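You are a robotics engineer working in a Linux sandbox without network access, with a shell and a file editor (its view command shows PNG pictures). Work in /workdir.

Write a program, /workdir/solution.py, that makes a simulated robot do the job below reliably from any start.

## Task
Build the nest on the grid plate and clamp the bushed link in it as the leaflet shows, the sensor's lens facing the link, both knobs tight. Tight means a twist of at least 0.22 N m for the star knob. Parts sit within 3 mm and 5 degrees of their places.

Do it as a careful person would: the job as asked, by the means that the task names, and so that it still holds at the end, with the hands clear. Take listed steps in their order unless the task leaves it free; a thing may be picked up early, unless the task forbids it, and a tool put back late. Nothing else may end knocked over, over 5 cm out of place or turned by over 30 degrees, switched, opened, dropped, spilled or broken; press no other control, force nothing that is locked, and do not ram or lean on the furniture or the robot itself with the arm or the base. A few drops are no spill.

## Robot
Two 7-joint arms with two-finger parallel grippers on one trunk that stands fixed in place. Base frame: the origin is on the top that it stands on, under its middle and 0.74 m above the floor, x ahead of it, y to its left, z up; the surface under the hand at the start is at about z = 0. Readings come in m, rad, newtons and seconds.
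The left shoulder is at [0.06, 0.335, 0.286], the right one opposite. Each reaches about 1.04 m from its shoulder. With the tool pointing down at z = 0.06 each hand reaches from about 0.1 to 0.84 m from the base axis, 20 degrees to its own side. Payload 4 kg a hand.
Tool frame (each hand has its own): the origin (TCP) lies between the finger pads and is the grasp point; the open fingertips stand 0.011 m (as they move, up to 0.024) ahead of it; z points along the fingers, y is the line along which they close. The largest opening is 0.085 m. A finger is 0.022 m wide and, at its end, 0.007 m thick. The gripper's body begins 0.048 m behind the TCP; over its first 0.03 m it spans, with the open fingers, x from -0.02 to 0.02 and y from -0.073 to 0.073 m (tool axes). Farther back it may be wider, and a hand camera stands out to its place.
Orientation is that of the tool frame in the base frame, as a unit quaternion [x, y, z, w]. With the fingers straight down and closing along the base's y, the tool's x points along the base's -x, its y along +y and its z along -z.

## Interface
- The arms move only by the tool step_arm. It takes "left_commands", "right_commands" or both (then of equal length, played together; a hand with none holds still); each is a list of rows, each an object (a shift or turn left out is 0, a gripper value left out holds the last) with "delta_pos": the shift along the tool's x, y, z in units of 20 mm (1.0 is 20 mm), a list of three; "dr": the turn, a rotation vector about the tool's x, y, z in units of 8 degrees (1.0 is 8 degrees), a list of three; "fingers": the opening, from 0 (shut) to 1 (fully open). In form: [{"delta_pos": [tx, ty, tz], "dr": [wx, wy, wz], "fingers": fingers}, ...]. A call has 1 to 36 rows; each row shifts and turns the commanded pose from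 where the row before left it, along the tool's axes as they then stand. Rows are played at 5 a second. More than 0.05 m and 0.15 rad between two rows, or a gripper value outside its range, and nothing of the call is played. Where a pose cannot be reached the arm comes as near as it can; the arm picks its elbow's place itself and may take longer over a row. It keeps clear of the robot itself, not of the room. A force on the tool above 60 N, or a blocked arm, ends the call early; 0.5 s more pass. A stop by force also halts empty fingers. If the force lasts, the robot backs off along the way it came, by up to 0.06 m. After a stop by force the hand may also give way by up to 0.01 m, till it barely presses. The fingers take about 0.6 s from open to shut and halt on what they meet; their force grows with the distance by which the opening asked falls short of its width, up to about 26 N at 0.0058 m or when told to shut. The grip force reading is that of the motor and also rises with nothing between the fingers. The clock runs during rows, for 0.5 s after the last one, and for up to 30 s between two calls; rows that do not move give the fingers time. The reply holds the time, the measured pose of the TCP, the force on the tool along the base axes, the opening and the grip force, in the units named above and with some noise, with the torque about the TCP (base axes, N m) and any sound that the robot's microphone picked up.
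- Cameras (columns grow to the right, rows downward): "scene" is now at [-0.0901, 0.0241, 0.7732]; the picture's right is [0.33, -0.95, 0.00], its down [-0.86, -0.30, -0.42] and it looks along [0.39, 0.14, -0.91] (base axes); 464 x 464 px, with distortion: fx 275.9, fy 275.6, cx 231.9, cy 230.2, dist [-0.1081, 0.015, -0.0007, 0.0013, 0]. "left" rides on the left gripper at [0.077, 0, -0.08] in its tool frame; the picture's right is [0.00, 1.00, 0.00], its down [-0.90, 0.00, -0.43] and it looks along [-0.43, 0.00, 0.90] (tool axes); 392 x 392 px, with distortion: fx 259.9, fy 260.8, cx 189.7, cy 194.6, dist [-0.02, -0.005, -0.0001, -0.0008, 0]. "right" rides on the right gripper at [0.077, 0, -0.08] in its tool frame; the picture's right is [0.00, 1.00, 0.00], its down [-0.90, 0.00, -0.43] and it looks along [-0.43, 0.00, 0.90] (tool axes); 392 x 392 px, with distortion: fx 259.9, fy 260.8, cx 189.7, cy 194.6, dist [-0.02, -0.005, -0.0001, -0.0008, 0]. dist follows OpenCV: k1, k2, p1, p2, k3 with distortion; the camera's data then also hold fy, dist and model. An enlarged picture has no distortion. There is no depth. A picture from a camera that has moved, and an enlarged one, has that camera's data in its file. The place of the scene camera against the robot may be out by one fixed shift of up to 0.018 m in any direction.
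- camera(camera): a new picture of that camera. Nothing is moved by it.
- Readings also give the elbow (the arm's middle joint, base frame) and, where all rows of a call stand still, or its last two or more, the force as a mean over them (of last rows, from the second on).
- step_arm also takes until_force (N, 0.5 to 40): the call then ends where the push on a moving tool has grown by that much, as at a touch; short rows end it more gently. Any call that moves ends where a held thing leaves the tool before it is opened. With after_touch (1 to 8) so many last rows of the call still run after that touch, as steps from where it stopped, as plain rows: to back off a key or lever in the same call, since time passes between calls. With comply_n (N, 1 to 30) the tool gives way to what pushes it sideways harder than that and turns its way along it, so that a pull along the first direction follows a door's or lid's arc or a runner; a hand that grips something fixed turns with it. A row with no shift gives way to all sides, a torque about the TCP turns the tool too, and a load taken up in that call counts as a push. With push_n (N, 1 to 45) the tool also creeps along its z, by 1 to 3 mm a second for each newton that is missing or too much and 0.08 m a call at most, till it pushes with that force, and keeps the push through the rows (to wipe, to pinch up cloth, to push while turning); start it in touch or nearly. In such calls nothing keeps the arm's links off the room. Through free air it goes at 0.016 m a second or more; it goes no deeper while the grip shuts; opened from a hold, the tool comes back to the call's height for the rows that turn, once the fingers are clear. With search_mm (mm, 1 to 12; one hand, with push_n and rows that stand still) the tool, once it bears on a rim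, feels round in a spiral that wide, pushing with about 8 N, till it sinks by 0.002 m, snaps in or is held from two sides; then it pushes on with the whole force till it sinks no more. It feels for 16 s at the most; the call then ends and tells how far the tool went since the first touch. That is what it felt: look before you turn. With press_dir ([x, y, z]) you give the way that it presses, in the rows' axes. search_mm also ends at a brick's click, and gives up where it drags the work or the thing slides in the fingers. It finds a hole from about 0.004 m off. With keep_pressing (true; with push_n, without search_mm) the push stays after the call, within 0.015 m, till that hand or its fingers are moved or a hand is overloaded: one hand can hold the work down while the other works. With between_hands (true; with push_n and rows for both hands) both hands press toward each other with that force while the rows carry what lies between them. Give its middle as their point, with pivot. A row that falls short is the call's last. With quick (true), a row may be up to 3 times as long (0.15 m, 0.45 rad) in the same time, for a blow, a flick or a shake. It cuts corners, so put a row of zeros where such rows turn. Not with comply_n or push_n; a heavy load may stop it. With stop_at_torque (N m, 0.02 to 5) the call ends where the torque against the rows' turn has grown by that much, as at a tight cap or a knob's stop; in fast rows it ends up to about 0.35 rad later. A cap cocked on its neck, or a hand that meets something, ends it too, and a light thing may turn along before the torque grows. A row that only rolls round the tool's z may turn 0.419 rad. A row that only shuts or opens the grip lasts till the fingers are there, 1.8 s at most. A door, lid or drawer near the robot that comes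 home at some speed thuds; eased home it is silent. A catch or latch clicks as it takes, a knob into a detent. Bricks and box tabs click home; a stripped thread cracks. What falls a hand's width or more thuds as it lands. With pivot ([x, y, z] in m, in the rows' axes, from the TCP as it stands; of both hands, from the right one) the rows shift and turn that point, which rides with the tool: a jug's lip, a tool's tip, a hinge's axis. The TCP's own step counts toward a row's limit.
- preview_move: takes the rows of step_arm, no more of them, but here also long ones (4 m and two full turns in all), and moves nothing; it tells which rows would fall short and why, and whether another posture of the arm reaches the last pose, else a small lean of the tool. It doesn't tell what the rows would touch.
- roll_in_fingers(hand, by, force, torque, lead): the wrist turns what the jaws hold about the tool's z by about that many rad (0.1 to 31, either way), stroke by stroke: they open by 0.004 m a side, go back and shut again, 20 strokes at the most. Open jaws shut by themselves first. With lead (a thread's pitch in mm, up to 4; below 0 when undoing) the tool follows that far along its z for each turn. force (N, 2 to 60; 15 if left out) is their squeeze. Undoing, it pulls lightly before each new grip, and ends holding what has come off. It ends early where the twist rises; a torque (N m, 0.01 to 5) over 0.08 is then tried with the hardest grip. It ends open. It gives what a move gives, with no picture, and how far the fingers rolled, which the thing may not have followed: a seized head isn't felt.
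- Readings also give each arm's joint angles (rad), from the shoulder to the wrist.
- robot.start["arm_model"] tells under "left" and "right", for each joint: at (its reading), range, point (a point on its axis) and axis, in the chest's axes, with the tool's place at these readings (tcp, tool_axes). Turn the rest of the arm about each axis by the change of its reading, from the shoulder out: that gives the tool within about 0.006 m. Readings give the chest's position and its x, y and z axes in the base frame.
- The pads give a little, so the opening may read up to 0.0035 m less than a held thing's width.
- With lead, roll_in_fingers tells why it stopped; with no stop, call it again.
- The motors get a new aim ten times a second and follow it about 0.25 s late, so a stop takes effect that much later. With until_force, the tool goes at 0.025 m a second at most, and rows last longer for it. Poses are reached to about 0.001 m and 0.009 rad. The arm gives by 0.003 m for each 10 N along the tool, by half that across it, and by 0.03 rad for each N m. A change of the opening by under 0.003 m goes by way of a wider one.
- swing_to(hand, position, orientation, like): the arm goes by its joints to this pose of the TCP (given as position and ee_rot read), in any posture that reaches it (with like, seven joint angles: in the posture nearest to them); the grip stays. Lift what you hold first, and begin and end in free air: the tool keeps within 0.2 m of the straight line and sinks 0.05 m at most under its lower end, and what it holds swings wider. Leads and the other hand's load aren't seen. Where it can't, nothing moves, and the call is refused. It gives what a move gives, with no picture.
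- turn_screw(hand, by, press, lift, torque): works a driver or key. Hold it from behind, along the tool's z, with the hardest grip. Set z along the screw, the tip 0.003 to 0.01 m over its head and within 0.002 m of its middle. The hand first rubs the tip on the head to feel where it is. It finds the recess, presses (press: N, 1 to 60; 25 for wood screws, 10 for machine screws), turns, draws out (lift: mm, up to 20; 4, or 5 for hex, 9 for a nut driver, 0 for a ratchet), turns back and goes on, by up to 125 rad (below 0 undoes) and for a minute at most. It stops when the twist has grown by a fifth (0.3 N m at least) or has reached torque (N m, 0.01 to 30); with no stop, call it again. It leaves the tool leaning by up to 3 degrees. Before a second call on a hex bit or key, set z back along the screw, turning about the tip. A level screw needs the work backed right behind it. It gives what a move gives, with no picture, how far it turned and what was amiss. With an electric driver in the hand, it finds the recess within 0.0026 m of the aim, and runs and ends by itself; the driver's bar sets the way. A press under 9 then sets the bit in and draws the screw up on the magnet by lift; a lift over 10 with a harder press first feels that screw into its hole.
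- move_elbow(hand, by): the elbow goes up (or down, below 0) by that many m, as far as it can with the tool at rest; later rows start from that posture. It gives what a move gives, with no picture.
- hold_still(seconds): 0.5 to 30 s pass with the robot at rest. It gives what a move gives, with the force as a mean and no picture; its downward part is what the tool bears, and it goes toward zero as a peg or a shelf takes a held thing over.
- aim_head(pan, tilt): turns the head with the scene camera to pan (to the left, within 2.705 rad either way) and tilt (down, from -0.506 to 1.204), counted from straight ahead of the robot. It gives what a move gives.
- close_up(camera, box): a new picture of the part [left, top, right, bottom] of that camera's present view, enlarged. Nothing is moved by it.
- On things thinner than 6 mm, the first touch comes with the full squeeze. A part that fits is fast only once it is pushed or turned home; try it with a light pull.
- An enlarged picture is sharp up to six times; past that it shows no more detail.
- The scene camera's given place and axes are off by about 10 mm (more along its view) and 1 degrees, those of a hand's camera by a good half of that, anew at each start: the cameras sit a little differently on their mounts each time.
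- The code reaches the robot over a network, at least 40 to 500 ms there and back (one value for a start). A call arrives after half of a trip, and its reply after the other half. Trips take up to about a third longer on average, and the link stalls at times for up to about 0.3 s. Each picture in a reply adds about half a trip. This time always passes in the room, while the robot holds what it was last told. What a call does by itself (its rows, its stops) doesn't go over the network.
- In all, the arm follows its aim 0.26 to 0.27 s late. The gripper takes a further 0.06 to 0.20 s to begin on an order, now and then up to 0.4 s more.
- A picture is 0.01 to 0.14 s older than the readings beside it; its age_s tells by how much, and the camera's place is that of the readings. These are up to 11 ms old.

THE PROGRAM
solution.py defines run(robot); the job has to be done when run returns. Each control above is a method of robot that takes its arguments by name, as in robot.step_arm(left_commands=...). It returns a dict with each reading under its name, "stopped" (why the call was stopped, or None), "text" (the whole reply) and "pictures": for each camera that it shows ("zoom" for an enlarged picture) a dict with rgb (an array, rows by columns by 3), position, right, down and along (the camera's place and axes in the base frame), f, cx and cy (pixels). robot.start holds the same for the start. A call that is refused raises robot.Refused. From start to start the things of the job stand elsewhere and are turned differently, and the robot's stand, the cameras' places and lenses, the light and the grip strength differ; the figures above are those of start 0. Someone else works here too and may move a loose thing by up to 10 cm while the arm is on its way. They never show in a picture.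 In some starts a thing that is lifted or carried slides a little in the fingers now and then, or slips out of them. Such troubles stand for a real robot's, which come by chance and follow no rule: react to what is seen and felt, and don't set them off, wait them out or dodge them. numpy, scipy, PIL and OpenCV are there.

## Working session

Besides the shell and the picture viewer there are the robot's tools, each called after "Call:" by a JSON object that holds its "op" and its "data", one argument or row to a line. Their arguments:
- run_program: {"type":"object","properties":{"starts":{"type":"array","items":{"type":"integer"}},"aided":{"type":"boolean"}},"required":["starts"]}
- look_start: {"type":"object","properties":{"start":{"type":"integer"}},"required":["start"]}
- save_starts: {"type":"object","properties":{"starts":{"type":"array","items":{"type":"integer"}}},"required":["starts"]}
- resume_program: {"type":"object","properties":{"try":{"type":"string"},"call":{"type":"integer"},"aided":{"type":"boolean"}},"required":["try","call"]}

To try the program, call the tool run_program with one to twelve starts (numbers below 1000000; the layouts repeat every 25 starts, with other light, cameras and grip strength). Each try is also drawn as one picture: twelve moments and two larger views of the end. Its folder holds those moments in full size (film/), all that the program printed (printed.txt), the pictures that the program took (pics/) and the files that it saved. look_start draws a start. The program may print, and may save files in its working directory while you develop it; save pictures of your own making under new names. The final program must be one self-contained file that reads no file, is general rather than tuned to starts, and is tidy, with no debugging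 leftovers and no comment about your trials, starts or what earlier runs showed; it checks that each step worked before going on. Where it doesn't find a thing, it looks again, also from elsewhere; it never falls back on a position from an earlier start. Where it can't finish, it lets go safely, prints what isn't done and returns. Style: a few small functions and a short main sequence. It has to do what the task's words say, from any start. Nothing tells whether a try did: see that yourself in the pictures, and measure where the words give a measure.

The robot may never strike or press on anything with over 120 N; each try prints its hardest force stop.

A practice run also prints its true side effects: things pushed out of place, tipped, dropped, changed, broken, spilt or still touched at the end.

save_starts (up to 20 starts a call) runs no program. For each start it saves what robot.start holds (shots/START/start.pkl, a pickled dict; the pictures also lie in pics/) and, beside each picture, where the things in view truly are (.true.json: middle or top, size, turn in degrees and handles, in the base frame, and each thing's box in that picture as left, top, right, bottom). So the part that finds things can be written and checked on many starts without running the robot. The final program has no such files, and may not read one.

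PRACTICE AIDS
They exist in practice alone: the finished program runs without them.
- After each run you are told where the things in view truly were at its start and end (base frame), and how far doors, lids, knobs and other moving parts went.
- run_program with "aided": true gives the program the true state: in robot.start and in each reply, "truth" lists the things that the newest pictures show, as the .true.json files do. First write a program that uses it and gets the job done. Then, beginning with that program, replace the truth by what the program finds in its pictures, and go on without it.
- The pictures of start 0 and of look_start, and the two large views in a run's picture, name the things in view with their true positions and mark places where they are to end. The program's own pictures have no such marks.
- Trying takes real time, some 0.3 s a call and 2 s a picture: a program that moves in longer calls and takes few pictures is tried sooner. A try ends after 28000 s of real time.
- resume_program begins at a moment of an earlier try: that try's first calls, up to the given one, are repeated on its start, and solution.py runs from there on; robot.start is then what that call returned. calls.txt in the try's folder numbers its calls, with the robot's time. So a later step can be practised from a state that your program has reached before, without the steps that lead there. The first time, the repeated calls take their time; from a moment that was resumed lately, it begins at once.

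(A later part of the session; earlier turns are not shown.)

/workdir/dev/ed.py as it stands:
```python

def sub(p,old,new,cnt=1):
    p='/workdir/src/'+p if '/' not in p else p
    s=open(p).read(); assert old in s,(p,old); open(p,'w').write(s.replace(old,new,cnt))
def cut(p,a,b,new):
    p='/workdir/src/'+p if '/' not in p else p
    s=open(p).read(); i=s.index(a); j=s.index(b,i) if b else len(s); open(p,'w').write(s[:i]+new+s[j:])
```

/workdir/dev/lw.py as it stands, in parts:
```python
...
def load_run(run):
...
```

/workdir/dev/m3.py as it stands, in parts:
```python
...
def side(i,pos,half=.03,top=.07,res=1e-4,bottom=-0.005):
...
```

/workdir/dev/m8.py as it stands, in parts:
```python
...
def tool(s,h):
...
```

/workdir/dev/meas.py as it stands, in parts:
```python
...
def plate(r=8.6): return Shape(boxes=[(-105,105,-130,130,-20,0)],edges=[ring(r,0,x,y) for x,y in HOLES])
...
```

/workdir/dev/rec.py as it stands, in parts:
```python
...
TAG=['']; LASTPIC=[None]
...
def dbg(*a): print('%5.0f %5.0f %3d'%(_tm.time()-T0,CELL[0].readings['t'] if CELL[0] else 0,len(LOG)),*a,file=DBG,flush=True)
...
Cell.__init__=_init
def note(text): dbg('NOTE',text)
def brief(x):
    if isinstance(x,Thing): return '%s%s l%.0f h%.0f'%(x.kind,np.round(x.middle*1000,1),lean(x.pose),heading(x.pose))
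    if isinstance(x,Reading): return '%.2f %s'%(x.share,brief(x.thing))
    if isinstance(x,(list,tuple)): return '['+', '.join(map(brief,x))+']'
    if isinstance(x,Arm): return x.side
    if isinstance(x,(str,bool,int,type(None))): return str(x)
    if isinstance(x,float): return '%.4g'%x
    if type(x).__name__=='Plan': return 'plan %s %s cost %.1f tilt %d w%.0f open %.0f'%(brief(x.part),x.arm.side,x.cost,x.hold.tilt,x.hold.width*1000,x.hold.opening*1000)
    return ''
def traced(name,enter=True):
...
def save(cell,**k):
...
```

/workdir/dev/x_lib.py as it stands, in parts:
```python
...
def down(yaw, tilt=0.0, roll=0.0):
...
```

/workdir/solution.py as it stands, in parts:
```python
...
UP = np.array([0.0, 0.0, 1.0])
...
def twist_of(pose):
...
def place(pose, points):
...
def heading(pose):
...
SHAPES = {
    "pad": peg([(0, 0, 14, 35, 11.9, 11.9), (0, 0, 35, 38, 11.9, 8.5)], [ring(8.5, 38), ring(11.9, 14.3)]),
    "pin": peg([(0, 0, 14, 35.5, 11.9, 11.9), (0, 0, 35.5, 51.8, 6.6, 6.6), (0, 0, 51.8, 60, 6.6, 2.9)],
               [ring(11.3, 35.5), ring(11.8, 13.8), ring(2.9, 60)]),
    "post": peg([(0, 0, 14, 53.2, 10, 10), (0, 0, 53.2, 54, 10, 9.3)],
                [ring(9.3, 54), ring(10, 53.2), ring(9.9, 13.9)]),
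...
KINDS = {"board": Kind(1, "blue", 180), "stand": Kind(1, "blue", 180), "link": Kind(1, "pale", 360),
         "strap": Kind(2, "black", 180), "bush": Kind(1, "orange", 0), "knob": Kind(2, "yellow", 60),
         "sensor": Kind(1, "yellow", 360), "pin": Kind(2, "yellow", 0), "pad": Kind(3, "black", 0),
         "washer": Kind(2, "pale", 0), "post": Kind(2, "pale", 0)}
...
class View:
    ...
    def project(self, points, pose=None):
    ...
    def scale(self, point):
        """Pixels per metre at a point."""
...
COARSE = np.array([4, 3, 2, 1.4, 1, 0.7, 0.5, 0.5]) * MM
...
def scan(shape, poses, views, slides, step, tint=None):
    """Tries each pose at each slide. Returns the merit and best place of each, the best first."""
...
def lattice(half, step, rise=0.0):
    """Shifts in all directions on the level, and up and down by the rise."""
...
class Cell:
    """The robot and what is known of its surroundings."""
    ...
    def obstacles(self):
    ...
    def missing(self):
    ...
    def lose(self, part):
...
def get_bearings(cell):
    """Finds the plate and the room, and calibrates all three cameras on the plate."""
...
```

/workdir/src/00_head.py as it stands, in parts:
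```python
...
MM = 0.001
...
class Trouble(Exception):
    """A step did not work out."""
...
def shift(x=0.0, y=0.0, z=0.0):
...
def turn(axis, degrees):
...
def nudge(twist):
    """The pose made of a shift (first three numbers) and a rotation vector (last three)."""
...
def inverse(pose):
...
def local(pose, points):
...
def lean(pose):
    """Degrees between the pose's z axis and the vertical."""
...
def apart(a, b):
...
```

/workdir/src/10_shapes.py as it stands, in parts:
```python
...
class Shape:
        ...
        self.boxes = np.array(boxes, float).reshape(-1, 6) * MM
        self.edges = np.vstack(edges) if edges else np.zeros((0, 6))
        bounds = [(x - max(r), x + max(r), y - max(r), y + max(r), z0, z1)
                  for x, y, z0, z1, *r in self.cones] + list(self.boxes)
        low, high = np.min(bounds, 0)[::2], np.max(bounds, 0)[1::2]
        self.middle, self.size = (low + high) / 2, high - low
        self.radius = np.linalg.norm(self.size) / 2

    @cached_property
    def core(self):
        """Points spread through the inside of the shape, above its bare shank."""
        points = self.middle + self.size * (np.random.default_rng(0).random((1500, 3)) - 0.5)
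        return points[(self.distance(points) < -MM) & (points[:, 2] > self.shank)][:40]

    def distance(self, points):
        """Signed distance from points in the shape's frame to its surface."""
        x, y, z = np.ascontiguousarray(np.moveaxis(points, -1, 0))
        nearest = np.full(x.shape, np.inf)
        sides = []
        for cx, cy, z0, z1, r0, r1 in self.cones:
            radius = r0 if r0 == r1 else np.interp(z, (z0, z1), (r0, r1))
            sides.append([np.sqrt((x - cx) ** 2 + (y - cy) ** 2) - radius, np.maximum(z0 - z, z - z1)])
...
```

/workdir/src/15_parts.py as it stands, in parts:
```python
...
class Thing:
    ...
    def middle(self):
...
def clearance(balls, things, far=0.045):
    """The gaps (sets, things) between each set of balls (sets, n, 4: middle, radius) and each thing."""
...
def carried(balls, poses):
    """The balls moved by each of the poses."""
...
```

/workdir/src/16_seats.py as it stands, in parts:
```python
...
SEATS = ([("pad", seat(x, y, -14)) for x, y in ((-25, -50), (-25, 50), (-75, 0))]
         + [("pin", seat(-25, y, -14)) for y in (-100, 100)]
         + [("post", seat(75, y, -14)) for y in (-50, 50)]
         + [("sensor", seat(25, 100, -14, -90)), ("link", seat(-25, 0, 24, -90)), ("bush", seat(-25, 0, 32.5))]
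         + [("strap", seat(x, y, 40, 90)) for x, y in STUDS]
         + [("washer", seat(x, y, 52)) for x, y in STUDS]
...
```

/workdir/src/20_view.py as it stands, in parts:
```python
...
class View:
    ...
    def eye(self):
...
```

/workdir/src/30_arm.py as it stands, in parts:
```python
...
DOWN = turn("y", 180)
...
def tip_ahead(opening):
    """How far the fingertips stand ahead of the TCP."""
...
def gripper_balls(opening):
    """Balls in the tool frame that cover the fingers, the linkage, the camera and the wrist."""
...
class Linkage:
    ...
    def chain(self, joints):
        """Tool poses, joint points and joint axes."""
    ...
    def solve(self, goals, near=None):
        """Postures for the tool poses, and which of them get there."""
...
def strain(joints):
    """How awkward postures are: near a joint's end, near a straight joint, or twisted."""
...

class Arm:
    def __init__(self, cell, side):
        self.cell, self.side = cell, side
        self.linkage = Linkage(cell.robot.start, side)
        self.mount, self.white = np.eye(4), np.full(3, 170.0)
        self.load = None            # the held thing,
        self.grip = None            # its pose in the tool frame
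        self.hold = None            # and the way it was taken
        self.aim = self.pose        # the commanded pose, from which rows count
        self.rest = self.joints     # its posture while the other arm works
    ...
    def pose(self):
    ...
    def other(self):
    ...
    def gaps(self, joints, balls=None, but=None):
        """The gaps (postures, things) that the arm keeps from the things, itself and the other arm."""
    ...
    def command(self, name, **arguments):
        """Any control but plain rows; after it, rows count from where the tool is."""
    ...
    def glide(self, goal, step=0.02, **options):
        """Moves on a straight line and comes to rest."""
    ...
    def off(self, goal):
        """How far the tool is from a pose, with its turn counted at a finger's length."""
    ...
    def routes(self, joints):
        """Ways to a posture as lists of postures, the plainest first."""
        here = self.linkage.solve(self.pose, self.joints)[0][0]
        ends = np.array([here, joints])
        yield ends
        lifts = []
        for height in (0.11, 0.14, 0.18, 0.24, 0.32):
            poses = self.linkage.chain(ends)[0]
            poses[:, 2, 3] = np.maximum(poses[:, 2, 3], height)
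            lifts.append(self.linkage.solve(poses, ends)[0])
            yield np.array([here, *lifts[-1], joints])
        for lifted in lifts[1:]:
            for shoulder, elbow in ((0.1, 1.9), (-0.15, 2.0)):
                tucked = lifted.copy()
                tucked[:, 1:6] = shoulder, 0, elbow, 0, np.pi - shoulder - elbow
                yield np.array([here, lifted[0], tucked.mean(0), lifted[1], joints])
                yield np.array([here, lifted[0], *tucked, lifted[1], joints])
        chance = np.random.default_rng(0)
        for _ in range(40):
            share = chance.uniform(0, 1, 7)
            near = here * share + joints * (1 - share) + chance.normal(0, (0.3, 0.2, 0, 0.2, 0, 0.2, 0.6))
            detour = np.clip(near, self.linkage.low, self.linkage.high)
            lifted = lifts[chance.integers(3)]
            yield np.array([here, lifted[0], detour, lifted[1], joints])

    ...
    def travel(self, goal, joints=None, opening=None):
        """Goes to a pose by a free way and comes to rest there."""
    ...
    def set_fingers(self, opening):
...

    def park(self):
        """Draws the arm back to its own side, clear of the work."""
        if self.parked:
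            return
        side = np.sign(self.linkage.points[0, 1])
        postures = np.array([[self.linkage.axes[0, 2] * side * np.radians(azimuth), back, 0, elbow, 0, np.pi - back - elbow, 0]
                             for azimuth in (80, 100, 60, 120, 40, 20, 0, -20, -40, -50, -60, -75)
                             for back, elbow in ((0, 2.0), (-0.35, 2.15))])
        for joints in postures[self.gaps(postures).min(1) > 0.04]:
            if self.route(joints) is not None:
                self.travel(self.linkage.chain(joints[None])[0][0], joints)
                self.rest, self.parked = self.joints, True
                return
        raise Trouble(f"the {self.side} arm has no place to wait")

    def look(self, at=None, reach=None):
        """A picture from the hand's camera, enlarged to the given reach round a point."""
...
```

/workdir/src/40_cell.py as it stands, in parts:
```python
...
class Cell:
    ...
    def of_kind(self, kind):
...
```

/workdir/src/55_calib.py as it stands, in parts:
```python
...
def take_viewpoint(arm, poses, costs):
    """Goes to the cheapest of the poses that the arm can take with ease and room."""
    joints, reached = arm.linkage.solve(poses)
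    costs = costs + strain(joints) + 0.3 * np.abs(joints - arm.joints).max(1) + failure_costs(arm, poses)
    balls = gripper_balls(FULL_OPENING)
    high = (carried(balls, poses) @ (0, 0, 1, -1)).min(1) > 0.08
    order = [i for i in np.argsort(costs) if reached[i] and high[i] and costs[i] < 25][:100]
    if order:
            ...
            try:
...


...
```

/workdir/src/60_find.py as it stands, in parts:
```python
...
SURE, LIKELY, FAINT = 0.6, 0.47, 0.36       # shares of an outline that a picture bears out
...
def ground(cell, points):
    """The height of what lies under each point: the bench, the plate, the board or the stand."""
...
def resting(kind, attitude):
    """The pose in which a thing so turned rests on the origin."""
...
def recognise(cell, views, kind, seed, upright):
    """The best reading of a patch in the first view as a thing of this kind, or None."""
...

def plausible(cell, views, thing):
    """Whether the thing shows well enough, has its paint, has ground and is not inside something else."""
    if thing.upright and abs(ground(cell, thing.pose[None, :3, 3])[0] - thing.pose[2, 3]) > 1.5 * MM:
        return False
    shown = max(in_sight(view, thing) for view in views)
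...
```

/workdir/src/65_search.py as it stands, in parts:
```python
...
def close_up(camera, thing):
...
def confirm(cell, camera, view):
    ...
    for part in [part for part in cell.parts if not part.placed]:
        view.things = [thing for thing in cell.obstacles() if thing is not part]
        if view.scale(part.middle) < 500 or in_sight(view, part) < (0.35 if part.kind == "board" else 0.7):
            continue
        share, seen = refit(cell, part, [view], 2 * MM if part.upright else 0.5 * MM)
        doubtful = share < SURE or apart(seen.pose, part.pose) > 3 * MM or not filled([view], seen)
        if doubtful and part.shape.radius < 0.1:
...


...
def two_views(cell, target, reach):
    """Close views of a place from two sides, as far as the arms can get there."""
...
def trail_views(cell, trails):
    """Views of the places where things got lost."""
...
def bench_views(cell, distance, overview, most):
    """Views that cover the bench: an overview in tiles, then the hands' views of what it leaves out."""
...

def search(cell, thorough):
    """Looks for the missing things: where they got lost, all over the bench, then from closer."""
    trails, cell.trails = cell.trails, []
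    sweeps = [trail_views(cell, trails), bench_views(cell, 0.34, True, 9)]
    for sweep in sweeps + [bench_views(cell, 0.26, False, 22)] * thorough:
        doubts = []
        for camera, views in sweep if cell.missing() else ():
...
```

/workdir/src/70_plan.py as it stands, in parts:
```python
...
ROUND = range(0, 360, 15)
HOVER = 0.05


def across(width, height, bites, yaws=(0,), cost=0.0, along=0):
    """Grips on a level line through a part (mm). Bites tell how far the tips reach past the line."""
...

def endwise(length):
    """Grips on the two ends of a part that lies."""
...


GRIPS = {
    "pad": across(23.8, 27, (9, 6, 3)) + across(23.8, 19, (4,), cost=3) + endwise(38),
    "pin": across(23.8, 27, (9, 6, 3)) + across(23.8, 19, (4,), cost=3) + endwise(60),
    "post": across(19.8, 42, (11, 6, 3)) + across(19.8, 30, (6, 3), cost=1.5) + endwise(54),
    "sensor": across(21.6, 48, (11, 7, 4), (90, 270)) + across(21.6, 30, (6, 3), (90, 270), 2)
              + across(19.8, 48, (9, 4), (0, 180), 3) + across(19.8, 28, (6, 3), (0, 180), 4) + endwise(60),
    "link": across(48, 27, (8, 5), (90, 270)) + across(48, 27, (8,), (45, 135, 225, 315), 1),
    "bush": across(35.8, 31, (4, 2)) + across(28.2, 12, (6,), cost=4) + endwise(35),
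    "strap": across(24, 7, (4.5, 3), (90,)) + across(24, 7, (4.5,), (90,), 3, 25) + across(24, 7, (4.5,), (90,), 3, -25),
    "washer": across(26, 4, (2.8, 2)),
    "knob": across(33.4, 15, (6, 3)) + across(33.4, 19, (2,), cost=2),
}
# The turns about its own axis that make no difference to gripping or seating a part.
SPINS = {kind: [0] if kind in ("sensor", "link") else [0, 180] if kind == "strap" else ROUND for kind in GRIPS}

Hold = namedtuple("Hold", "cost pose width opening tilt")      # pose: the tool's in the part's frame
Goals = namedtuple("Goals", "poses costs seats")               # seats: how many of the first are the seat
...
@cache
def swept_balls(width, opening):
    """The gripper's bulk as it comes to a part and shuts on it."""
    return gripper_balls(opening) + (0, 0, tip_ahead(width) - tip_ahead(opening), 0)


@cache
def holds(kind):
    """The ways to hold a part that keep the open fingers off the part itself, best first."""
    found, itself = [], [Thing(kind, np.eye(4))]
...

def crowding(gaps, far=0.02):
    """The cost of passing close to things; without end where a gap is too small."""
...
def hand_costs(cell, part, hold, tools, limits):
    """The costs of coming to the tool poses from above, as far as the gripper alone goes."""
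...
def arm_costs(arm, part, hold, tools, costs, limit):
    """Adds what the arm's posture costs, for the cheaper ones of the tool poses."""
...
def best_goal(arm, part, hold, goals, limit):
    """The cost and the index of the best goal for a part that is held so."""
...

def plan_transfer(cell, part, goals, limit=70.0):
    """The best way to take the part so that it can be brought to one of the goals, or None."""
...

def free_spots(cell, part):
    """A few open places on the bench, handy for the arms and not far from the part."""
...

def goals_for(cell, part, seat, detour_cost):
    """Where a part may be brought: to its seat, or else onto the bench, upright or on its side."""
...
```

```bash
cd /workdir && python3 - <<'E'
exec(open('dev/ed.py').read())
# shapes: dense inside points
sub('10_shapes.py','''    @cached_property
    def core(self):
        """Points spread through the inside of the shape, above its bare shank."""
        points = self.middle + self.size * (np.random.default_rng(0).random((1500, 3)) - 0.5)
        return points[(self.distance(points) < -MM) & (points[:, 2] > self.shank)][:40]
''','''    def scatter(self, count, shallowest, deepest):
        """Points spread through the shape, between two depths under its surface."""
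        points = self.middle + self.size * (np.random.default_rng(0).random((count, 3)) - 0.5)
        depths = -self.distance(points)
        return points[(depths > shallowest) & (depths < deepest)]

    @cached_property
    def core(self):
        points = self.scatter(1500, MM, np.inf)
        return points[points[:, 2] > self.shank][:40]
''')
# routes at a safe height
sub('30_arm.py','''        yield ends
        lifts = []
        for height in (0.11, 0.14, 0.18, 0.24, 0.32):
            poses = self.linkage.chain(ends)[0]
            poses[:, 2, 3] = np.maximum(poses[:, 2, 3], height)
            lifts.append(self.linkage.solve(poses, ends)[0])
            yield np.array([here, *lifts[-1], joints])
''','''        poses, lifts = self.linkage.chain(ends)[0], []
        lowest = (carried(self.balls(), poses) @ (0, 0, 1, -1)).min(1)
        if apart(*poses) < 0.04:
            yield ends
        for height in CRUISE + np.array([0, 0.03, 0.07, 0.13, 0.2]):
            lifted = [shift(z=max(height - low, 0)) @ pose for pose, low in zip(poses, lowest)]
            lifts.append(self.linkage.solve(lifted, ends)[0])
            yield np.array([here, *lifts[-1], joints])
''')
sub('30_arm.py','''class Arm:
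    def __init__''','''CRUISE = 0.085      # the height above which the hand and its load travel


class Arm:
    def __init__''')
sub('55_calib.py','.min(1) > 0.08\n','.min(1) > CRUISE\n')
cut('70_plan.py','def endwise','GRIPS = {','')
cut('70_plan.py','GRIPS = {','# The turns about','''GRIPS = {
    "pad": across(23.8, 27, (9, 6, 3)) + across(23.8, 19, (4,), cost=3),
    "pin": across(23.8, 27, (9, 6, 3)) + across(23.8, 19, (4,), cost=3),
    "post": across(19.8, 42, (11, 6, 3)) + across(19.8, 30, (6, 3), cost=1.5),
    "sensor": across(21.6, 48, (11, 7, 4), (90, 270)) + across(21.6, 30, (6, 3), (90, 270), 2)
              + across(19.8, 48, (9, 4), (0, 180), 3) + across(19.8, 28, (6, 3), (0, 180), 4),
    "link": across(48, 27, (8, 5), (90, 270)) + across(48, 27, (8,), (45, 135, 225, 315), 1),
    "bush": across(35.8, 31, (4, 2)) + across(28.2, 12, (6,), cost=4),
    "strap": across(24, 7, (4.5, 3), (90,)) + across(24, 7, (4.5,), (90,), 3, 25) + across(24, 7, (4.5,), (90,), 3, -25),
    "washer": across(26, 4, (2.8, 2)),
    "knob": across(33.4, 15, (6, 3)) + across(33.4, 19, (2,), cost=2),
}
''')
cut('70_plan.py','Hold = namedtuple','@cache\ndef swept','''Hold = namedtuple("Hold", "cost pose width opening")       # pose: the tool's in the part's frame
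Goals = namedtuple("Goals", "poses costs seats")           # seats: how many of the first are the seat
Plan = namedtuple("Plan", "cost part arm hold goals")


''')
cut('70_plan.py','@cache\ndef holds','def crowding','''def off_itself(kind, options):
    """Those of the holds, all of one width and opening, that keep the open fingers off the part."""
    balls = carried(swept_balls(options[0].width, options[0].opening), np.array([hold.pose for hold in options]))
    least = min(1.5 * MM, 0.3 * (options[0].opening - options[0].width))
    return [hold for hold, gap in zip(options, clearance(balls, [Thing(kind, np.eye(4))])) if gap > least]


@cache
def holds(kind):
    """The proper ways to hold a part, best first."""
    found, tilts = [], [(tilt, DOWN @ turn("y", tilt)) for tilt in range(-180, 180, 10)]
    for line, width, bite, cost in GRIPS[kind]:
        for play, play_cost in ((10 * MM, 0), (5 * MM, 1.5)):
            found += off_itself(kind, [Hold(cost + play_cost + 1.5 * bool(aside) + abs(tilt) / 100,
                                            line @ turned @ shift(aside, 0, bite - tip_ahead(width)), width, width + play)
                                       for tilt, turned in tilts for aside in (0, 5 * MM, -5 * MM)])
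    return sorted(found, key=lambda hold: hold.cost)


def makeshift_holds(part, chance):
    """Pinches from above, tried at random, for a part that lies where no proper hold has room."""
    skin, found = part.shape.scatter(20000, 0, 0.5 * MM), []
    for _ in range(9000):
        tips = nudge([0, 0, 0, *chance.normal(0, 0.25, 2), 0]) @ turn("z", chance.uniform(0, 360)) @ DOWN
        tips[:3, 3] = part.middle + chance.normal(0, 0.2 * part.shape.radius, 3)
        tips = inverse(part.pose) @ tips
        points = local(tips, skin)
        points = points[(np.abs(points[:, 0]) < 11 * MM) & (points[:, 2] < 0)]
        firm = points[(np.abs(points[:, 0]) < 9 * MM) & (points[:, 2] < -2 * MM), 1]
        if len(firm) < 30 or np.ptp(points[:, 1]) > min(np.ptp(firm) + 1.5 * MM, 0.07):
            continue
        low, high = points[:, 1].min(), points[:, 1].max()
        skew = points[points[:, 1] < low + 2 * MM].mean(0) - points[points[:, 1] > high - 2 * MM].mean(0)
        width, play = round(high - low, 3), chance.choice([3, 5, 8]) * MM
        cost = (4 + 9 * MM / play + (np.hypot(*skew[::2]) / (0.2 * width)) ** 2 + (8 * MM / points[:, 2].min()) ** 2
                + (local(tips, part.shape.middle)[0] / 0.02) ** 2)
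        if cost < 20:
            found += off_itself(part.kind, [Hold(cost, tips @ shift(0, (low + high) / 2, -tip_ahead(width)), width, width + play)])
    return sorted(found, key=lambda hold: hold.cost)


''')
cut('70_plan.py','def plan_transfer','def free_spots','''def plan_transfer(cell, part, options, goals, limit):
    """The best of the holds with which the part can be taken and brought to one of the goals, or None."""
    spins, best = np.array([turn("z", spin) for spin in SPINS[part.kind]]), None
    for hold in options:
        spare = limit - hold.cost - goals.costs.min() - 0.5
        if spare < 0:
            break
        tools = part.pose @ spins @ hold.pose
        hand = hand_costs(cell, part, hold, tools, spare)
        for arm in cell.arms if hand.min() < spare else ():
            starts = hold.cost + 0.3 * arm.parked + arm_costs(arm, part, hold, tools, hand, spare)
            if starts.min() + goals.costs.min() < limit:
                cost = starts.min() + best_goal(arm, part, hold, goals, limit - starts.min())[0]
                if cost < limit:
                    limit, best = cost, Plan(cost, part, arm, hold._replace(pose=spins[starts.argmin()] @ hold.pose), goals)
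    return best


''')
cut('70_plan.py','def goals_for',None,'''def righting_costs(cell, poses):
    """How hard it is for the arms to take a part that lies so from above its top end."""
    ways = np.array([turn("z", np.degrees(np.arctan2(pose[1, 2], pose[0, 2]))) @ turn("y", 45) @ DOWN for pose in poses])
    ways[:, :3, 3] = poses[:, :3, 3]
    costs = []
    for arm in cell.arms:
        for flip in (0, 180):
            joints, reached = arm.linkage.solve(ways @ turn("z", flip))
            balls = gripper_balls(0.03)
            costs.append(np.where(reached, strain(joints), 15)
                         + crowding(arm.gaps(joints, balls[balls[:, 3] > 24 * MM], arm.load) / 4, 0.01))
    return np.minimum(np.min(costs, 0), 15)


def goals_for(cell, part, seat, detour_cost):
    """Where a part may be brought: to its seat, or else onto the bench, upright or lying handily."""
    seats = [seat @ turn("z", spin) for spin in (SPINS[part.kind] if seat is not None else ())]
    spots = [shift(*spot) for spot in free_spots(cell, part)]
    laid = lambda attitude: [spot @ resting(part.kind, turn("z", yaw) @ attitude) for spot in spots for yaw in ROUND]
    ranks = 0.5 * np.repeat(np.arange(len(spots)), len(ROUND))
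    poses, costs = seats + laid(np.eye(4)), np.r_[np.zeros(len(seats)), detour_cost + ranks]
    if lean(part.pose) > 20 and spots:
        attitudes = [shift(*-part.pose[:3, 3]) @ part.pose]
        if lean(part.pose) > 120:
            attitudes = [turn("y", 90) @ turn("z", spin) for spin in range(0, 360, 90)]
        for attitude in attitudes:
            poses += laid(attitude)
            costs = np.r_[costs, 2 * detour_cost + ranks + righting_costs(cell, np.array(poses[-len(ranks):]))]
    return Goals(np.array(poses), costs, len(seats))


def next_plan(cell, kind, seat, attempt):
    """What to take next so as to fill the seat: a part for it, or one that is in the way."""
    loose = sorted((part for part in cell.parts if part.kind in GRIPS and not part.placed), key=lambda part: not part.upright)
    wanted = ([part for part in loose if np.abs(local(cell.plate.pose, part.middle)[:2] / (0.105, 0.13)).max() < 1]
              or [part for part in loose if part.kind == kind])
    near = [part for part in loose if part not in wanted
            and any(np.linalg.norm(part.middle - other.middle) < part.shape.radius + 0.08 for other in wanted)]
    chance, best = np.random.default_rng(attempt), None
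    for parts, proper, limit in ((wanted, True, 50), (wanted, False, 70), (near, True, 40)):
        for part in parts:
            goals = goals_for(cell, part, seat if part.kind == kind and proper else None, 12 + 4 * attempt)
            options = holds(part.kind) if proper else makeshift_holds(part, chance)
            if len(goals.poses):
                best = plan_transfer(cell, part, options, goals, best.cost if best else limit + 10 * attempt) or best
        if best:
            return best
    raise Trouble(f"no way to take a {kind} was found")
''')
E
cat > dev/t9.py <<'E'
exec(open('/workdir/dev/load.py').read()); exec(open('/workdir/dev/lw.py').read())
def prep(run):
    d,V=load_run(run); cell=d['cell']; cell.parts=d['T']
    if run=='009_start6':
        cell.parts.append(recognise(cell,V[75:77],'post',np.array([.43,.53,.02]),False).thing)
    for a,sg in zip(cell.arms,(1,-1)): a.rest=np.array([a.linkage.axes[0,2]*sg*np.radians(80),0,0,2,0,1.14,0])
    return cell
if __name__=='__main__':
  for run in sys.argv[1:]:
    cell=prep(run); print(run,end=' '); T0=time.time()
    for kind,s in SEATS:
      for attempt in range(4):
        seat=cell.plate.pose@s; t0=time.time()
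        try: pl=next_plan(cell,kind,seat,attempt)
        except Trouble as e:
            p=[p for p in cell.of_kind(kind) if not p.placed][0]; print('\n  NONE',kind,p.middle,round(lean(p.pose)),'%.0fs'%(time.time()-t0)); continue
        g=pl.goals; p=pl.part; c,i=best_goal(pl.arm,p,pl.hold,g,170); tool=p.pose@pl.hold.pose
        if pl.cost>7: print('\n  ',p.kind,p.middle,'lean %.0f'%lean(p.pose),pl.arm.side,'cost %.1f hold %.1f end %.1f slant %.0f->%.0f w %.0f+%.0f'%(pl.cost,pl.hold.cost,c,180-lean(tool),180-lean(g.poses[i]@pl.hold.pose),pl.hold.width*1000,(pl.hold.opening-pl.hold.width)*1000),'seat' if i<g.seats else 'stage %.0f %s'%(lean(g.poses[i]),g.poses[i][:2,3]),'%.0fs'%(time.time()-t0),flush=True)
        else: print('%.0f%s'%(pl.cost,pl.arm.side[0]),end=' ')
        p.pose=g.poses[i]; p.upright=lean(p.pose)<1
        if not p.upright:
            p.pose=shift(*p.middle[:2])@resting(p.kind,turn('z',np.degrees(np.arctan2(p.pose[1,2],p.pose[0,2])))@turn('y',90))
        if i<g.seats: break
      p.pose=seat; p.placed=True
    print('total %.0fs'%(time.time()-T0))
E
export OMP_NUM_THREADS=1; (python3 dev/t9.py 009_start7 009_start15 009_start17 > v/a.txt 2>&1 &) ; python3 dev/t9.py 009_start8 009_start10 009_start6; sleep 20; cat v/a.txt
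```

```text
009_start8 2r 2r 5r 1l 2l 0l 0l 
   sensor [0.324 0.363 0.021] lean 58 left cost 20.7 hold 5.4 end 14.4 slant 14->48 w 30+8 stage 0 [0.2   0.685] 21s
3l 0l 2l 2l 2l 1l 1l 0l 1r total 36s
009_start10 1l 2l 2l 3l 
   pin [0.216 0.434 0.011] lean 91 right cost 37.2 hold 3.3 end 31.6 slant 15->15 w 24+10 stage 91 [ 0.123 -0.027] 7s

   pin [ 0.15  -0.04   0.012] lean 90 left cost 13.4 hold 2.9 end 4.9 slant 40->50 w 24+10 seat 8s
0l 1l 4l 0l 2l 2l 2r 4l 4l 0l 1l total 32s
009_start6 1l 2l 3r 1l 7l 0l 
   post [0.426 0.529 0.013] lean 90 left cost 33.0 hold 6.0 end 26.1 slant 10->10 w 41+8 stage 90 [0.444 0.711] 57s

   post [0.45  0.685 0.01 ] lean 90 left cost 9.6 hold 4.4 end 2.3 slant 40->50 w 20+10 seat 11s

   sensor [0.114 0.268 0.03 ] lean 0 right cost 9.6 hold 2.9 end 1.2 slant 20->20 w 22+10 seat 13s
1l 2l 2l 2l 1l 1l 0l 0l total 98s
009_start7 1l 2l 3r 1l 
   pin [0.423 0.483 0.012] lean 90 left cost 31.3 hold 3.3 end 28.2 slant 15->15 w 24+10 stage 90 [0.445 0.664] 6s

   pin [0.45  0.635 0.012] lean 90 left cost 9.9 hold 2.9 end 3.7 slant 40->50 w 24+10 seat 10s
0l 0l 
   sensor [0.274 0.318 0.016] lean 82 right cost 32.5 hold 6.0 end 25.9 slant 5->5 w 49+8 stage 82 [ 0.479 -0.184] 26s

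   sensor [ 0.45  -0.19   0.011] lean 90 left cost 10.8 hold 6.2 end 2.5 slant 40->50 w 20+10 seat 6s
1l 3l 2l 2l 1l 1l 0l 0l total 60s
009_start15 1r 3r 
   pad [0.247 0.319 0.015] lean 58 right cost 9.5 hold 4.2 end 2.3 slant 28->30 w 24+10 seat 8s
1l 7l 0r 0l 3l 2r 2l 2l 2l 1l 
   washer [0.382 0.446 0.003] lean 0 left cost 32.7 hold 11.1 end 14.1 slant 5->5 w 26+8 stage 0 [0.5   0.435] 50s
4l 0r 0r total 78s
009_start17 2l 2r 3l 2l 
   pin [0.427 0.593 0.016] lean 70 left cost 9.5 hold 2.7 end 1.3 slant 40->30 w 24+10 seat 16s
0l 0l 3l 1r 2l 2l 2r 1l 1l 0l 1l total 34s
```

```bash
cd /workdir && cat > src/80_steps.py <<'E'


# ---------------------------------------------------------------- taking a part

def sight(cell, arm, part):
    """Checks from above that the part is still there, and where exactly."""
    study(cell, arm, arm.look())
    if part in cell.parts:
        share, seen = refit(cell, part, [close_up(arm, part)], 3 * MM if part.upright else MM)
        if share > LIKELY:
            part.pose = seen.pose
            return
        cell.lose(part)
    raise Trouble(f"the {part.kind} is not where it was")


def take(cell, plan):
    """Grips the part and lifts it."""
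    _, part, arm, hold, _ = plan
    arm.other.park()
    hover = shift(z=HOVER) @ part.pose @ hold.pose
    arm.travel(hover, opening=hold.opening)
    sight(cell, arm, part)
    goal = part.pose @ hold.pose
    if arm.off(shift(z=HOVER) @ goal) > 0.02 or np.isinf(hand_costs(cell, part, hold, goal[None], np.inf)[0]):
        raise Trouble(f"the {part.kind} needs another grip")
    arm.glide(shift(z=0.03) @ goal, 0.01)
    arm.glide(goal, 5 * MM, until_force=5)
    if arm.off(goal) < 3 * MM:
        arm.set_fingers(0)
    if not 0.5 * hold.width < arm.opening < hold.width + 2.5 * MM:
        arm.failures.append(goal)
        cell.lose(part)
        arm.withdraw(hold.opening)
        raise Trouble(f"the fingers did not close on the {part.kind}")
    # The jaws centre and square the part; the other errors of the tool's pose stay in the grip.
    errors = twist_of(inverse(arm.pose) @ goal) * (1, 0, 1, 0, 1, part.kind == "link")
    arm.load, arm.hold, arm.grip = part, hold._replace(width=arm.opening), nudge(errors) @ inverse(hold.pose)
    arm.glide(shift(z=HOVER) @ goal, 0.01)


def grip_guesses(arm, view):
    """Poses that the held part may have slid or rolled into, the likeliest first."""
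    kind, middle = arm.load.kind, place(arm.grip, arm.load.shape.middle)
    lines = {tuple(line[:3, :3].round(3).ravel()): line[:3, :3] for line, *_ in GRIPS[kind]}
    attitudes = [arm.grip[:3, :3]] + [(line @ DOWN[:3, :3]).T for line in lines.values()]
    poses = []
    for attitude in attitudes:
        for tilt in range(0, 360, 6):
            pose = turn("y", tilt)
            pose[:3, :3] = pose[:3, :3] @ attitude
            poses.append(view.tool @ shift(*middle) @ pose @ shift(*-arm.load.shape.middle))
    slides = lattice(0.016, 2 * MM)[:, (0, 2, 1)] @ view.tool[:3, :3].T
    return [pose for _, pose in scan(arm.load.shape, poses, [view], slides, 2 * MM, KINDS[kind].tint)[:8]]


def see_grip(arm):
    """Looks at the held part and corrects the grip if it has shifted. Returns whether it had."""
    part = arm.load
    view = arm.look(place(arm.pose @ arm.grip, part.shape.middle), part.shape.radius + 0.02)
    expected = view.tool @ arm.grip
    spreads = [4 * MM, MM, 4 * MM, 0.02, 0.15, {"link": 0.08, "knob": 0.3}.get(part.kind, 0.02)]
    pose, share = fit(part.shape, expected, [view], spreads, COARSE, view.tool)
    if share < SURE:
        pose, share = max([(pose, share + 0.08)] + [fit(part.shape, guess, [view], spreads, COARSE, view.tool)
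                                                    for guess in grip_guesses(arm, view)], key=lambda pair: pair[1])
    if share < LIKELY:
        raise Trouble(f"the {part.kind} does not show well in the fingers")
    points = part.shape.edges[:, :3] * (1 if KINDS[part.kind].period >= 180 else UP)
    moves = np.linalg.norm(view.project(place(pose, points)) - view.project(place(expected, points)), axis=1)
    if moves.max() / view.scale(pose[:3, 3]) < 1.5 * MM:
        return False
    arm.grip = inverse(view.tool) @ pose
    return True


# ---------------------------------------------------------------- putting it down

def bring(arm, goals):
    """Carries the held part to just above its best goal. Returns that goal and whether it is the seat."""
    part = arm.load
    for _ in range(3):
        cost, index = best_goal(arm, part, arm.hold._replace(pose=inverse(arm.grip)), goals, goals.costs.max() + 50)
        if np.isinf(cost):
            break
        target, seating = goals.poses[index], index < goals.seats
        arm.travel(shift(z=ENTRY[part.kind] * seating + 0.025) @ target @ inverse(arm.grip))
        if not seating or not see_grip(arm):
            return target, seating
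    raise Trouble(f"the {part.kind} cannot be put down as it is held")


def let_go(arm):
    part, arm.load = arm.load, None
    part.pose = arm.pose @ arm.grip
    arm.withdraw(arm.hold.opening)
    return part


def set_down(cell, arm, target):
    """Lowers the held part until it stands on something, and leaves it there."""
    goal = target @ inverse(arm.grip)
    arm.glide(shift(z=-0.012) @ goal, 4 * MM, until_force=3)
    part = let_go(arm)
    part.upright = lean(target) < 3 and abs(part.pose[2, 3]) < 3 * MM
    if part.upright:
        part.pose = shift(*part.pose[:2, 3]) @ turn("z", heading(part.pose))
    else:
        cell.lose(part)
        inspect(cell, part)


def press_home(arm, target):
    """Lowers the held part into its seat, feeling for the way in where it catches."""
    part = arm.load
    depth = THREAD if part.kind == "knob" else 0.0
    height = lambda: (arm.pose @ arm.grip)[2, 3] - target[2, 3] - depth
    for _ in range(3):
        goal = target @ inverse(arm.grip)
        arm.glide(shift(z=ENTRY[part.kind] + 4 * MM) @ goal, 0.01)
        arm.glide(shift(z=-1.5 * MM) @ goal, 2 * MM, until_force=6)
        for _ in range(2):
            if height() > 1.5 * MM:
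                arm.play([], rests=3, push_n=9, search_mm=3, press_dir=(-arm.pose[2, :3]).tolist())
        if height() <= 1.5 * MM:
            return
        arm.glide(shift(z=ENTRY[part.kind] + 0.015 - height() - depth) @ arm.aim, 5 * MM)
        see_grip(arm)
    arm.failures.append(goal)
    raise Trouble(f"the {part.kind} would not go home")


def tighten(arm, target):
    """Spins the held knob down its stud until the twist rises to the torque."""
    knob, arm.load = arm.load, None
    for _ in range(8):
        stopped = arm.command("roll_in_fingers", by=20, force=20, torque=KNOB_TORQUE, lead=THREAD_PITCH)["stopped"]
        knob.pose = target @ shift(z=(arm.pose @ arm.grip)[2, 3] - target[2, 3])
        tight = "torque asked" in str(stopped)
        if tight or apart(knob.pose, target) > ENTRY["knob"] or knob.pose[2, 3] < target[2, 3] - 3 * MM:
            break
    arm.withdraw(arm.opening)
    return tight


def misfit(cell, part, seat, views):
    """What the views show to be wrong with a part in its seat; None if nothing is."""
    part.pose, part.upright = seat, False
    share, seen = refit(cell, part, views, 2 * MM)
    period = KINDS[part.kind].period
    yaw = (heading(inverse(seat) @ seen.pose) + period / 2) % period - period / 2 if period >= 180 else 0
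    if share < FAINT:
        return "is not in its seat"
    if np.linalg.norm(seen.middle - part.middle) > 2.3 * MM or lean(seen.pose) > 4 or abs(yaw) > 3.5:
        part.pose = seen.pose
        return "sits askew"
    return None


def seat_part(cell, arm, target):
    """Puts the held part into its seat and looks whether it sits there."""
    part = arm.load
    press_home(arm, target)
    tight = tighten(arm, target) if part.kind == "knob" else let_go(arm)
    fault = misfit(cell, part, target, [close_up(arm, Thing(part.kind, target))])
    if fault and (views := two_views(cell, part.middle, part.shape.radius + 0.015)):
        fault = misfit(cell, part, target, views)
    if fault == "is not in its seat":
        cell.lose(part)
    if fault or not tight:
        raise Trouble(f"the {part.kind} {fault or 'is not tight'}")
    part.placed = True


def unload(cell, arm):
    """Frees a hand of its part: on an open spot if it gets there, else straight down."""
    try:
        target = bring(arm, goals_for(cell, arm.load, None, 0))[0]
    except Trouble as trouble:
        note(f"Setting the part down where the hand is: {trouble}")
        target = shift(z=-place(arm.pose @ arm.grip, SHAPES["stud"].edges[:, :3])[:, 2].min(initial=1)) @ arm.pose @ arm.grip
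    if arm.load is not None:
        set_down(cell, arm, target)


def install(cell, kind, seat):
    """Fills one seat, whatever regrips and searches that takes."""
    for attempt in range(12):
        try:
            for arm in cell.arms:
                if arm.load is not None:
                    unload(cell, arm)
            if cell.trails or all(part.placed for part in cell.of_kind(kind)):
                search(cell)
            plan = next_plan(cell, kind, seat, attempt)
            take(cell, plan)
            see_grip(plan.arm)
            target, seating = bring(plan.arm, plan.goals)
            if seating:
                return seat_part(cell, plan.arm, target)
            set_down(cell, plan.arm, target)
        except Trouble as trouble:
            note(f"Another go at the {kind}: {trouble}")
    raise Trouble(f"the {kind} could not be put in its place")


def stand_down(cell):
    """Empties the hands and takes them clear of the work."""
    for arm in cell.arms:
        try:
            if arm.load is not None:
                unload(cell, arm)
            arm.park()
        except Trouble as trouble:
            note(f"While standing down: {trouble}")
E
cat > src/90_main.py <<'E'


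def run(robot):
    cell, steps = Cell(robot), list(SEATS)
    try:
        get_bearings(cell)
        search(cell)
        while steps:
            kind, pose = steps[0]
            install(cell, kind, cell.plate.pose @ pose)
            note(f"A {kind} is in its place.")
            steps.pop(0)
        note("The nest is built and both knobs are tight.")
    except Trouble as trouble:
        note(f"Stopping, as {trouble}. Not in place: {', '.join(kind for kind, _ in steps)}.")
    stand_down(cell)
E
python3 - <<'E'
exec(open('dev/ed.py').read())
s=open('src/16_seats.py').read()
s+='''# How far above its seat each part begins to enter it.
ENTRY = {"pad": 14 * MM, "pin": 14 * MM, "post": 14 * MM, "sensor": 14 * MM, "link": 22 * MM,
         "bush": 25.5 * MM, "strap": 28 * MM, "washer": 16 * MM, "knob": 10 * MM}
THREAD = 7.5 * MM       # how far a knob screws down
THREAD_PITCH = 1.25     # mm
KNOB_TORQUE = 0.35      # N m

'''
open('src/16_seats.py','w').write(s)
sub('30_arm.py','''    def park(self):''','''    def withdraw(self, opening):
        """Opens the fingers and rises straight up."""
        self.set_fingers(opening)
        self.glide(shift(z=HOVER) @ self.aim, 0.01)

    def park(self):''')
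sub('30_arm.py','CRUISE = 0.085 ','HOVER = 0.05        # how far above its goal the hand stops to look\nCRUISE = 0.085 ')
sub('70_plan.py','HOVER = 0.05\n','')
sub('65_search.py','def search(cell, thorough):','def search(cell):')
sub('65_search.py','''    sweeps = [trail_views(cell, trails), bench_views(cell, 0.34, True, 9)]
    for sweep in sweeps + [bench_views(cell, 0.26, False, 22)] * thorough:
''','''    for sweep in (trail_views(cell, trails), bench_views(cell, 0.34, True, 9), bench_views(cell, 0.26, False, 22)):
''')
sub('65_search.py','''        view.things = [thing for thing in cell.obstacles() if thing is not part]
        if view.scale''','''        view.things = [thing for thing in cell.obstacles() if thing is not part]
        if part.upright and KINDS[part.kind].tint != "blue" and not grounded(cell, part):
            cell.lose(part)
            continue
        if view.scale''')
sub('60_find.py','''def plausible(cell, views, thing):
    """Whether the thing shows well enough, has its paint, has ground and is not inside something else."""
    if thing.upright and abs(ground(cell, thing.pose[None, :3, 3])[0] - thing.pose[2, 3]) > 1.5 * MM:
''','''def grounded(cell, thing):
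    return abs(ground(cell, thing.pose[None, :3, 3])[0] - thing.pose[2, 3]) < 1.5 * MM


def plausible(cell, views, thing):
    """Whether the thing shows well enough, has its paint, has ground and is not inside something else."""
    if thing.upright and not grounded(cell, thing):
''')
sub('80_steps.py','''        target = shift(z=-place(arm.pose @ arm.grip, SHAPES["stud"].edges[:, :3])[:, 2].min(initial=1)) @ arm.pose @ arm.grip
    if arm.load is not None:
        set_down(cell, arm, target)''','''        target = shift(z=-arm.pose[2, 3]) @ arm.pose @ arm.grip
    if arm.load is not None:
        set_down(cell, arm, target)''')
E
cat > dev/x6.py <<'E'
for n in ('calibrate','calibrate_scene','inspect','suspects','search','next_plan','take','see_grip','bring','set_down','press_home','tighten','misfit','unload','sight'): traced(n)
_st=study
def study(cell,camera,view):
    old=list(cell.parts); _st(cell,camera,view); dbg('study',view.cam,brief([p for p in cell.parts if p not in old]),cell.missing())
_in=inspect
def inspect(cell,g):
    old=list(cell.parts); _in(cell,g); dbg('  inspected',brief([p for p in cell.parts if p not in old]))
_rf=refit
def refit(cell,thing,views,*a,**k):
    r=_rf(cell,thing,views,*a,**k)
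    if TAG[0] in('misfit','sight') and views[0].scale(thing.middle)>2500: dbg('    refit',brief(r),'d',np.round((r.thing.middle-thing.middle)*1000,1),'dh %.1f'%(heading(r.thing.pose)-heading(thing.pose)))
    return r
_fit=fit
def fit(shape,pose,views,*a,**k):
    r=_fit(shape,pose,views,*a,**k)
    if TAG[0]=='see_grip':
        T=inverse(views[0].tool); dbg('    inhand %.2f'%r[1],np.round((place(T@r[0],shape.middle)-place(T@pose,shape.middle))*1000,1),np.round(np.degrees(twist_of(T@r[0]@inverse(T@pose))[3:]),1))
    return r
_call=Cell.call; NC=[0]
def call(self,name,**a):
    NC[0]+=1
    r=_call(self,name,**a)
    if name not in('camera','close_up') and (TAG[0] in('take','set_down','press_home','tighten') or r['stopped']):
        s='left' if 'left_commands' in a else a.get('hand','right')
        dbg('      #%d'%NC[0],name,{k:v for k,v in a.items() if 'commands' not in k and k not in('hand','press_dir')},np.round(np.array(r[s+'_position'])*1000,1),'F',r[s+'_force'],'open %.1f'%(r[s+'_opening']*1000),str(r['stopped'])[:170])
    return r
Cell.call=call
_pf=print
exec_src=None
E
cat src/90_main.py >> dev/x6.py; cat >> dev/x6.py <<'E'
_run=run
def run(robot):
    try: _run(robot)
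    finally:
        save(CELL[0]); print('t',CELL[0].readings['t'],'real %.0f'%(_tm.time()-T0),'calls',NC[0])
E
python3 - <<'E'
exec(open('/workdir/dev/ed.py').read())
sub('/workdir/dev/rec.py',"return 'plan %s %s cost %.1f tilt %d w%.0f open %.0f'%(brief(x.part),x.arm.side,x.cost,x.hold.tilt,x.hold.width*1000,x.hold.opening*1000)","return 'plan %s %s cost %.1f hold %.1f slant %.0f w%.0f open %.0f'%(brief(x.part),x.arm.side,x.cost,x.hold.cost,180-lean(x.part.pose@x.hold.pose),x.hold.width*1000,x.hold.opening*1000)")
sub('/workdir/dev/rec.py',"def note(text): dbg('NOTE',text)","def note(text):\n    dbg('NOTE',text)\n    if 'in its place.' not in text: print('%.0f'%CELL[0].readings['t'],text[:150])")
sub('/workdir/dev/rec.py',"isinstance(x,(str,bool,int,type(None)))","isinstance(x,(str,bool,np.bool_,int,type(None)))")
E
cat > mk.sh <<'E'
#!/bin/bash
cd /workdir
if [ -z "$1" ]; then cat src/[0-9]*.py > solution.py; else cat src/[0-9]*.py dev/rec.py dev/$1.py > solution.py; fi
python3 -m py_compile solution.py; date
E
python3 - <<'E'
s=open('/workdir/dev/x6.py').read(); m=open('/workdir/src/90_main.py').read()
open('/workdir/dev/x6.py','w').write(s.replace(m,'').replace('_pf=print\nexec_src=None\n',''))
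E
./mk.sh x6; python3 - <<'E'
import ast,builtins
src=open('/workdir/solution.py').read(); t=ast.parse(src)
defs=set(dir(builtins))
for n in ast.walk(t):
    if isinstance(n,(ast.FunctionDef,ast.ClassDef)): defs.add(n.name)
    elif isinstance(n,ast.Name) and isinstance(n.ctx,ast.Store): defs.add(n.id)
    elif isinstance(n,ast.arg): defs.add(n.arg)
    elif isinstance(n,ast.alias): defs.add((n.asname or n.name).split('.')[0])
    elif isinstance(n,ast.ExceptHandler): defs.add(n.name)
print({n.id for n in ast.walk(t) if isinstance(n,ast.Name) and n.id not in defs})
E
```

```text
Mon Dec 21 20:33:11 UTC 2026
set()
```

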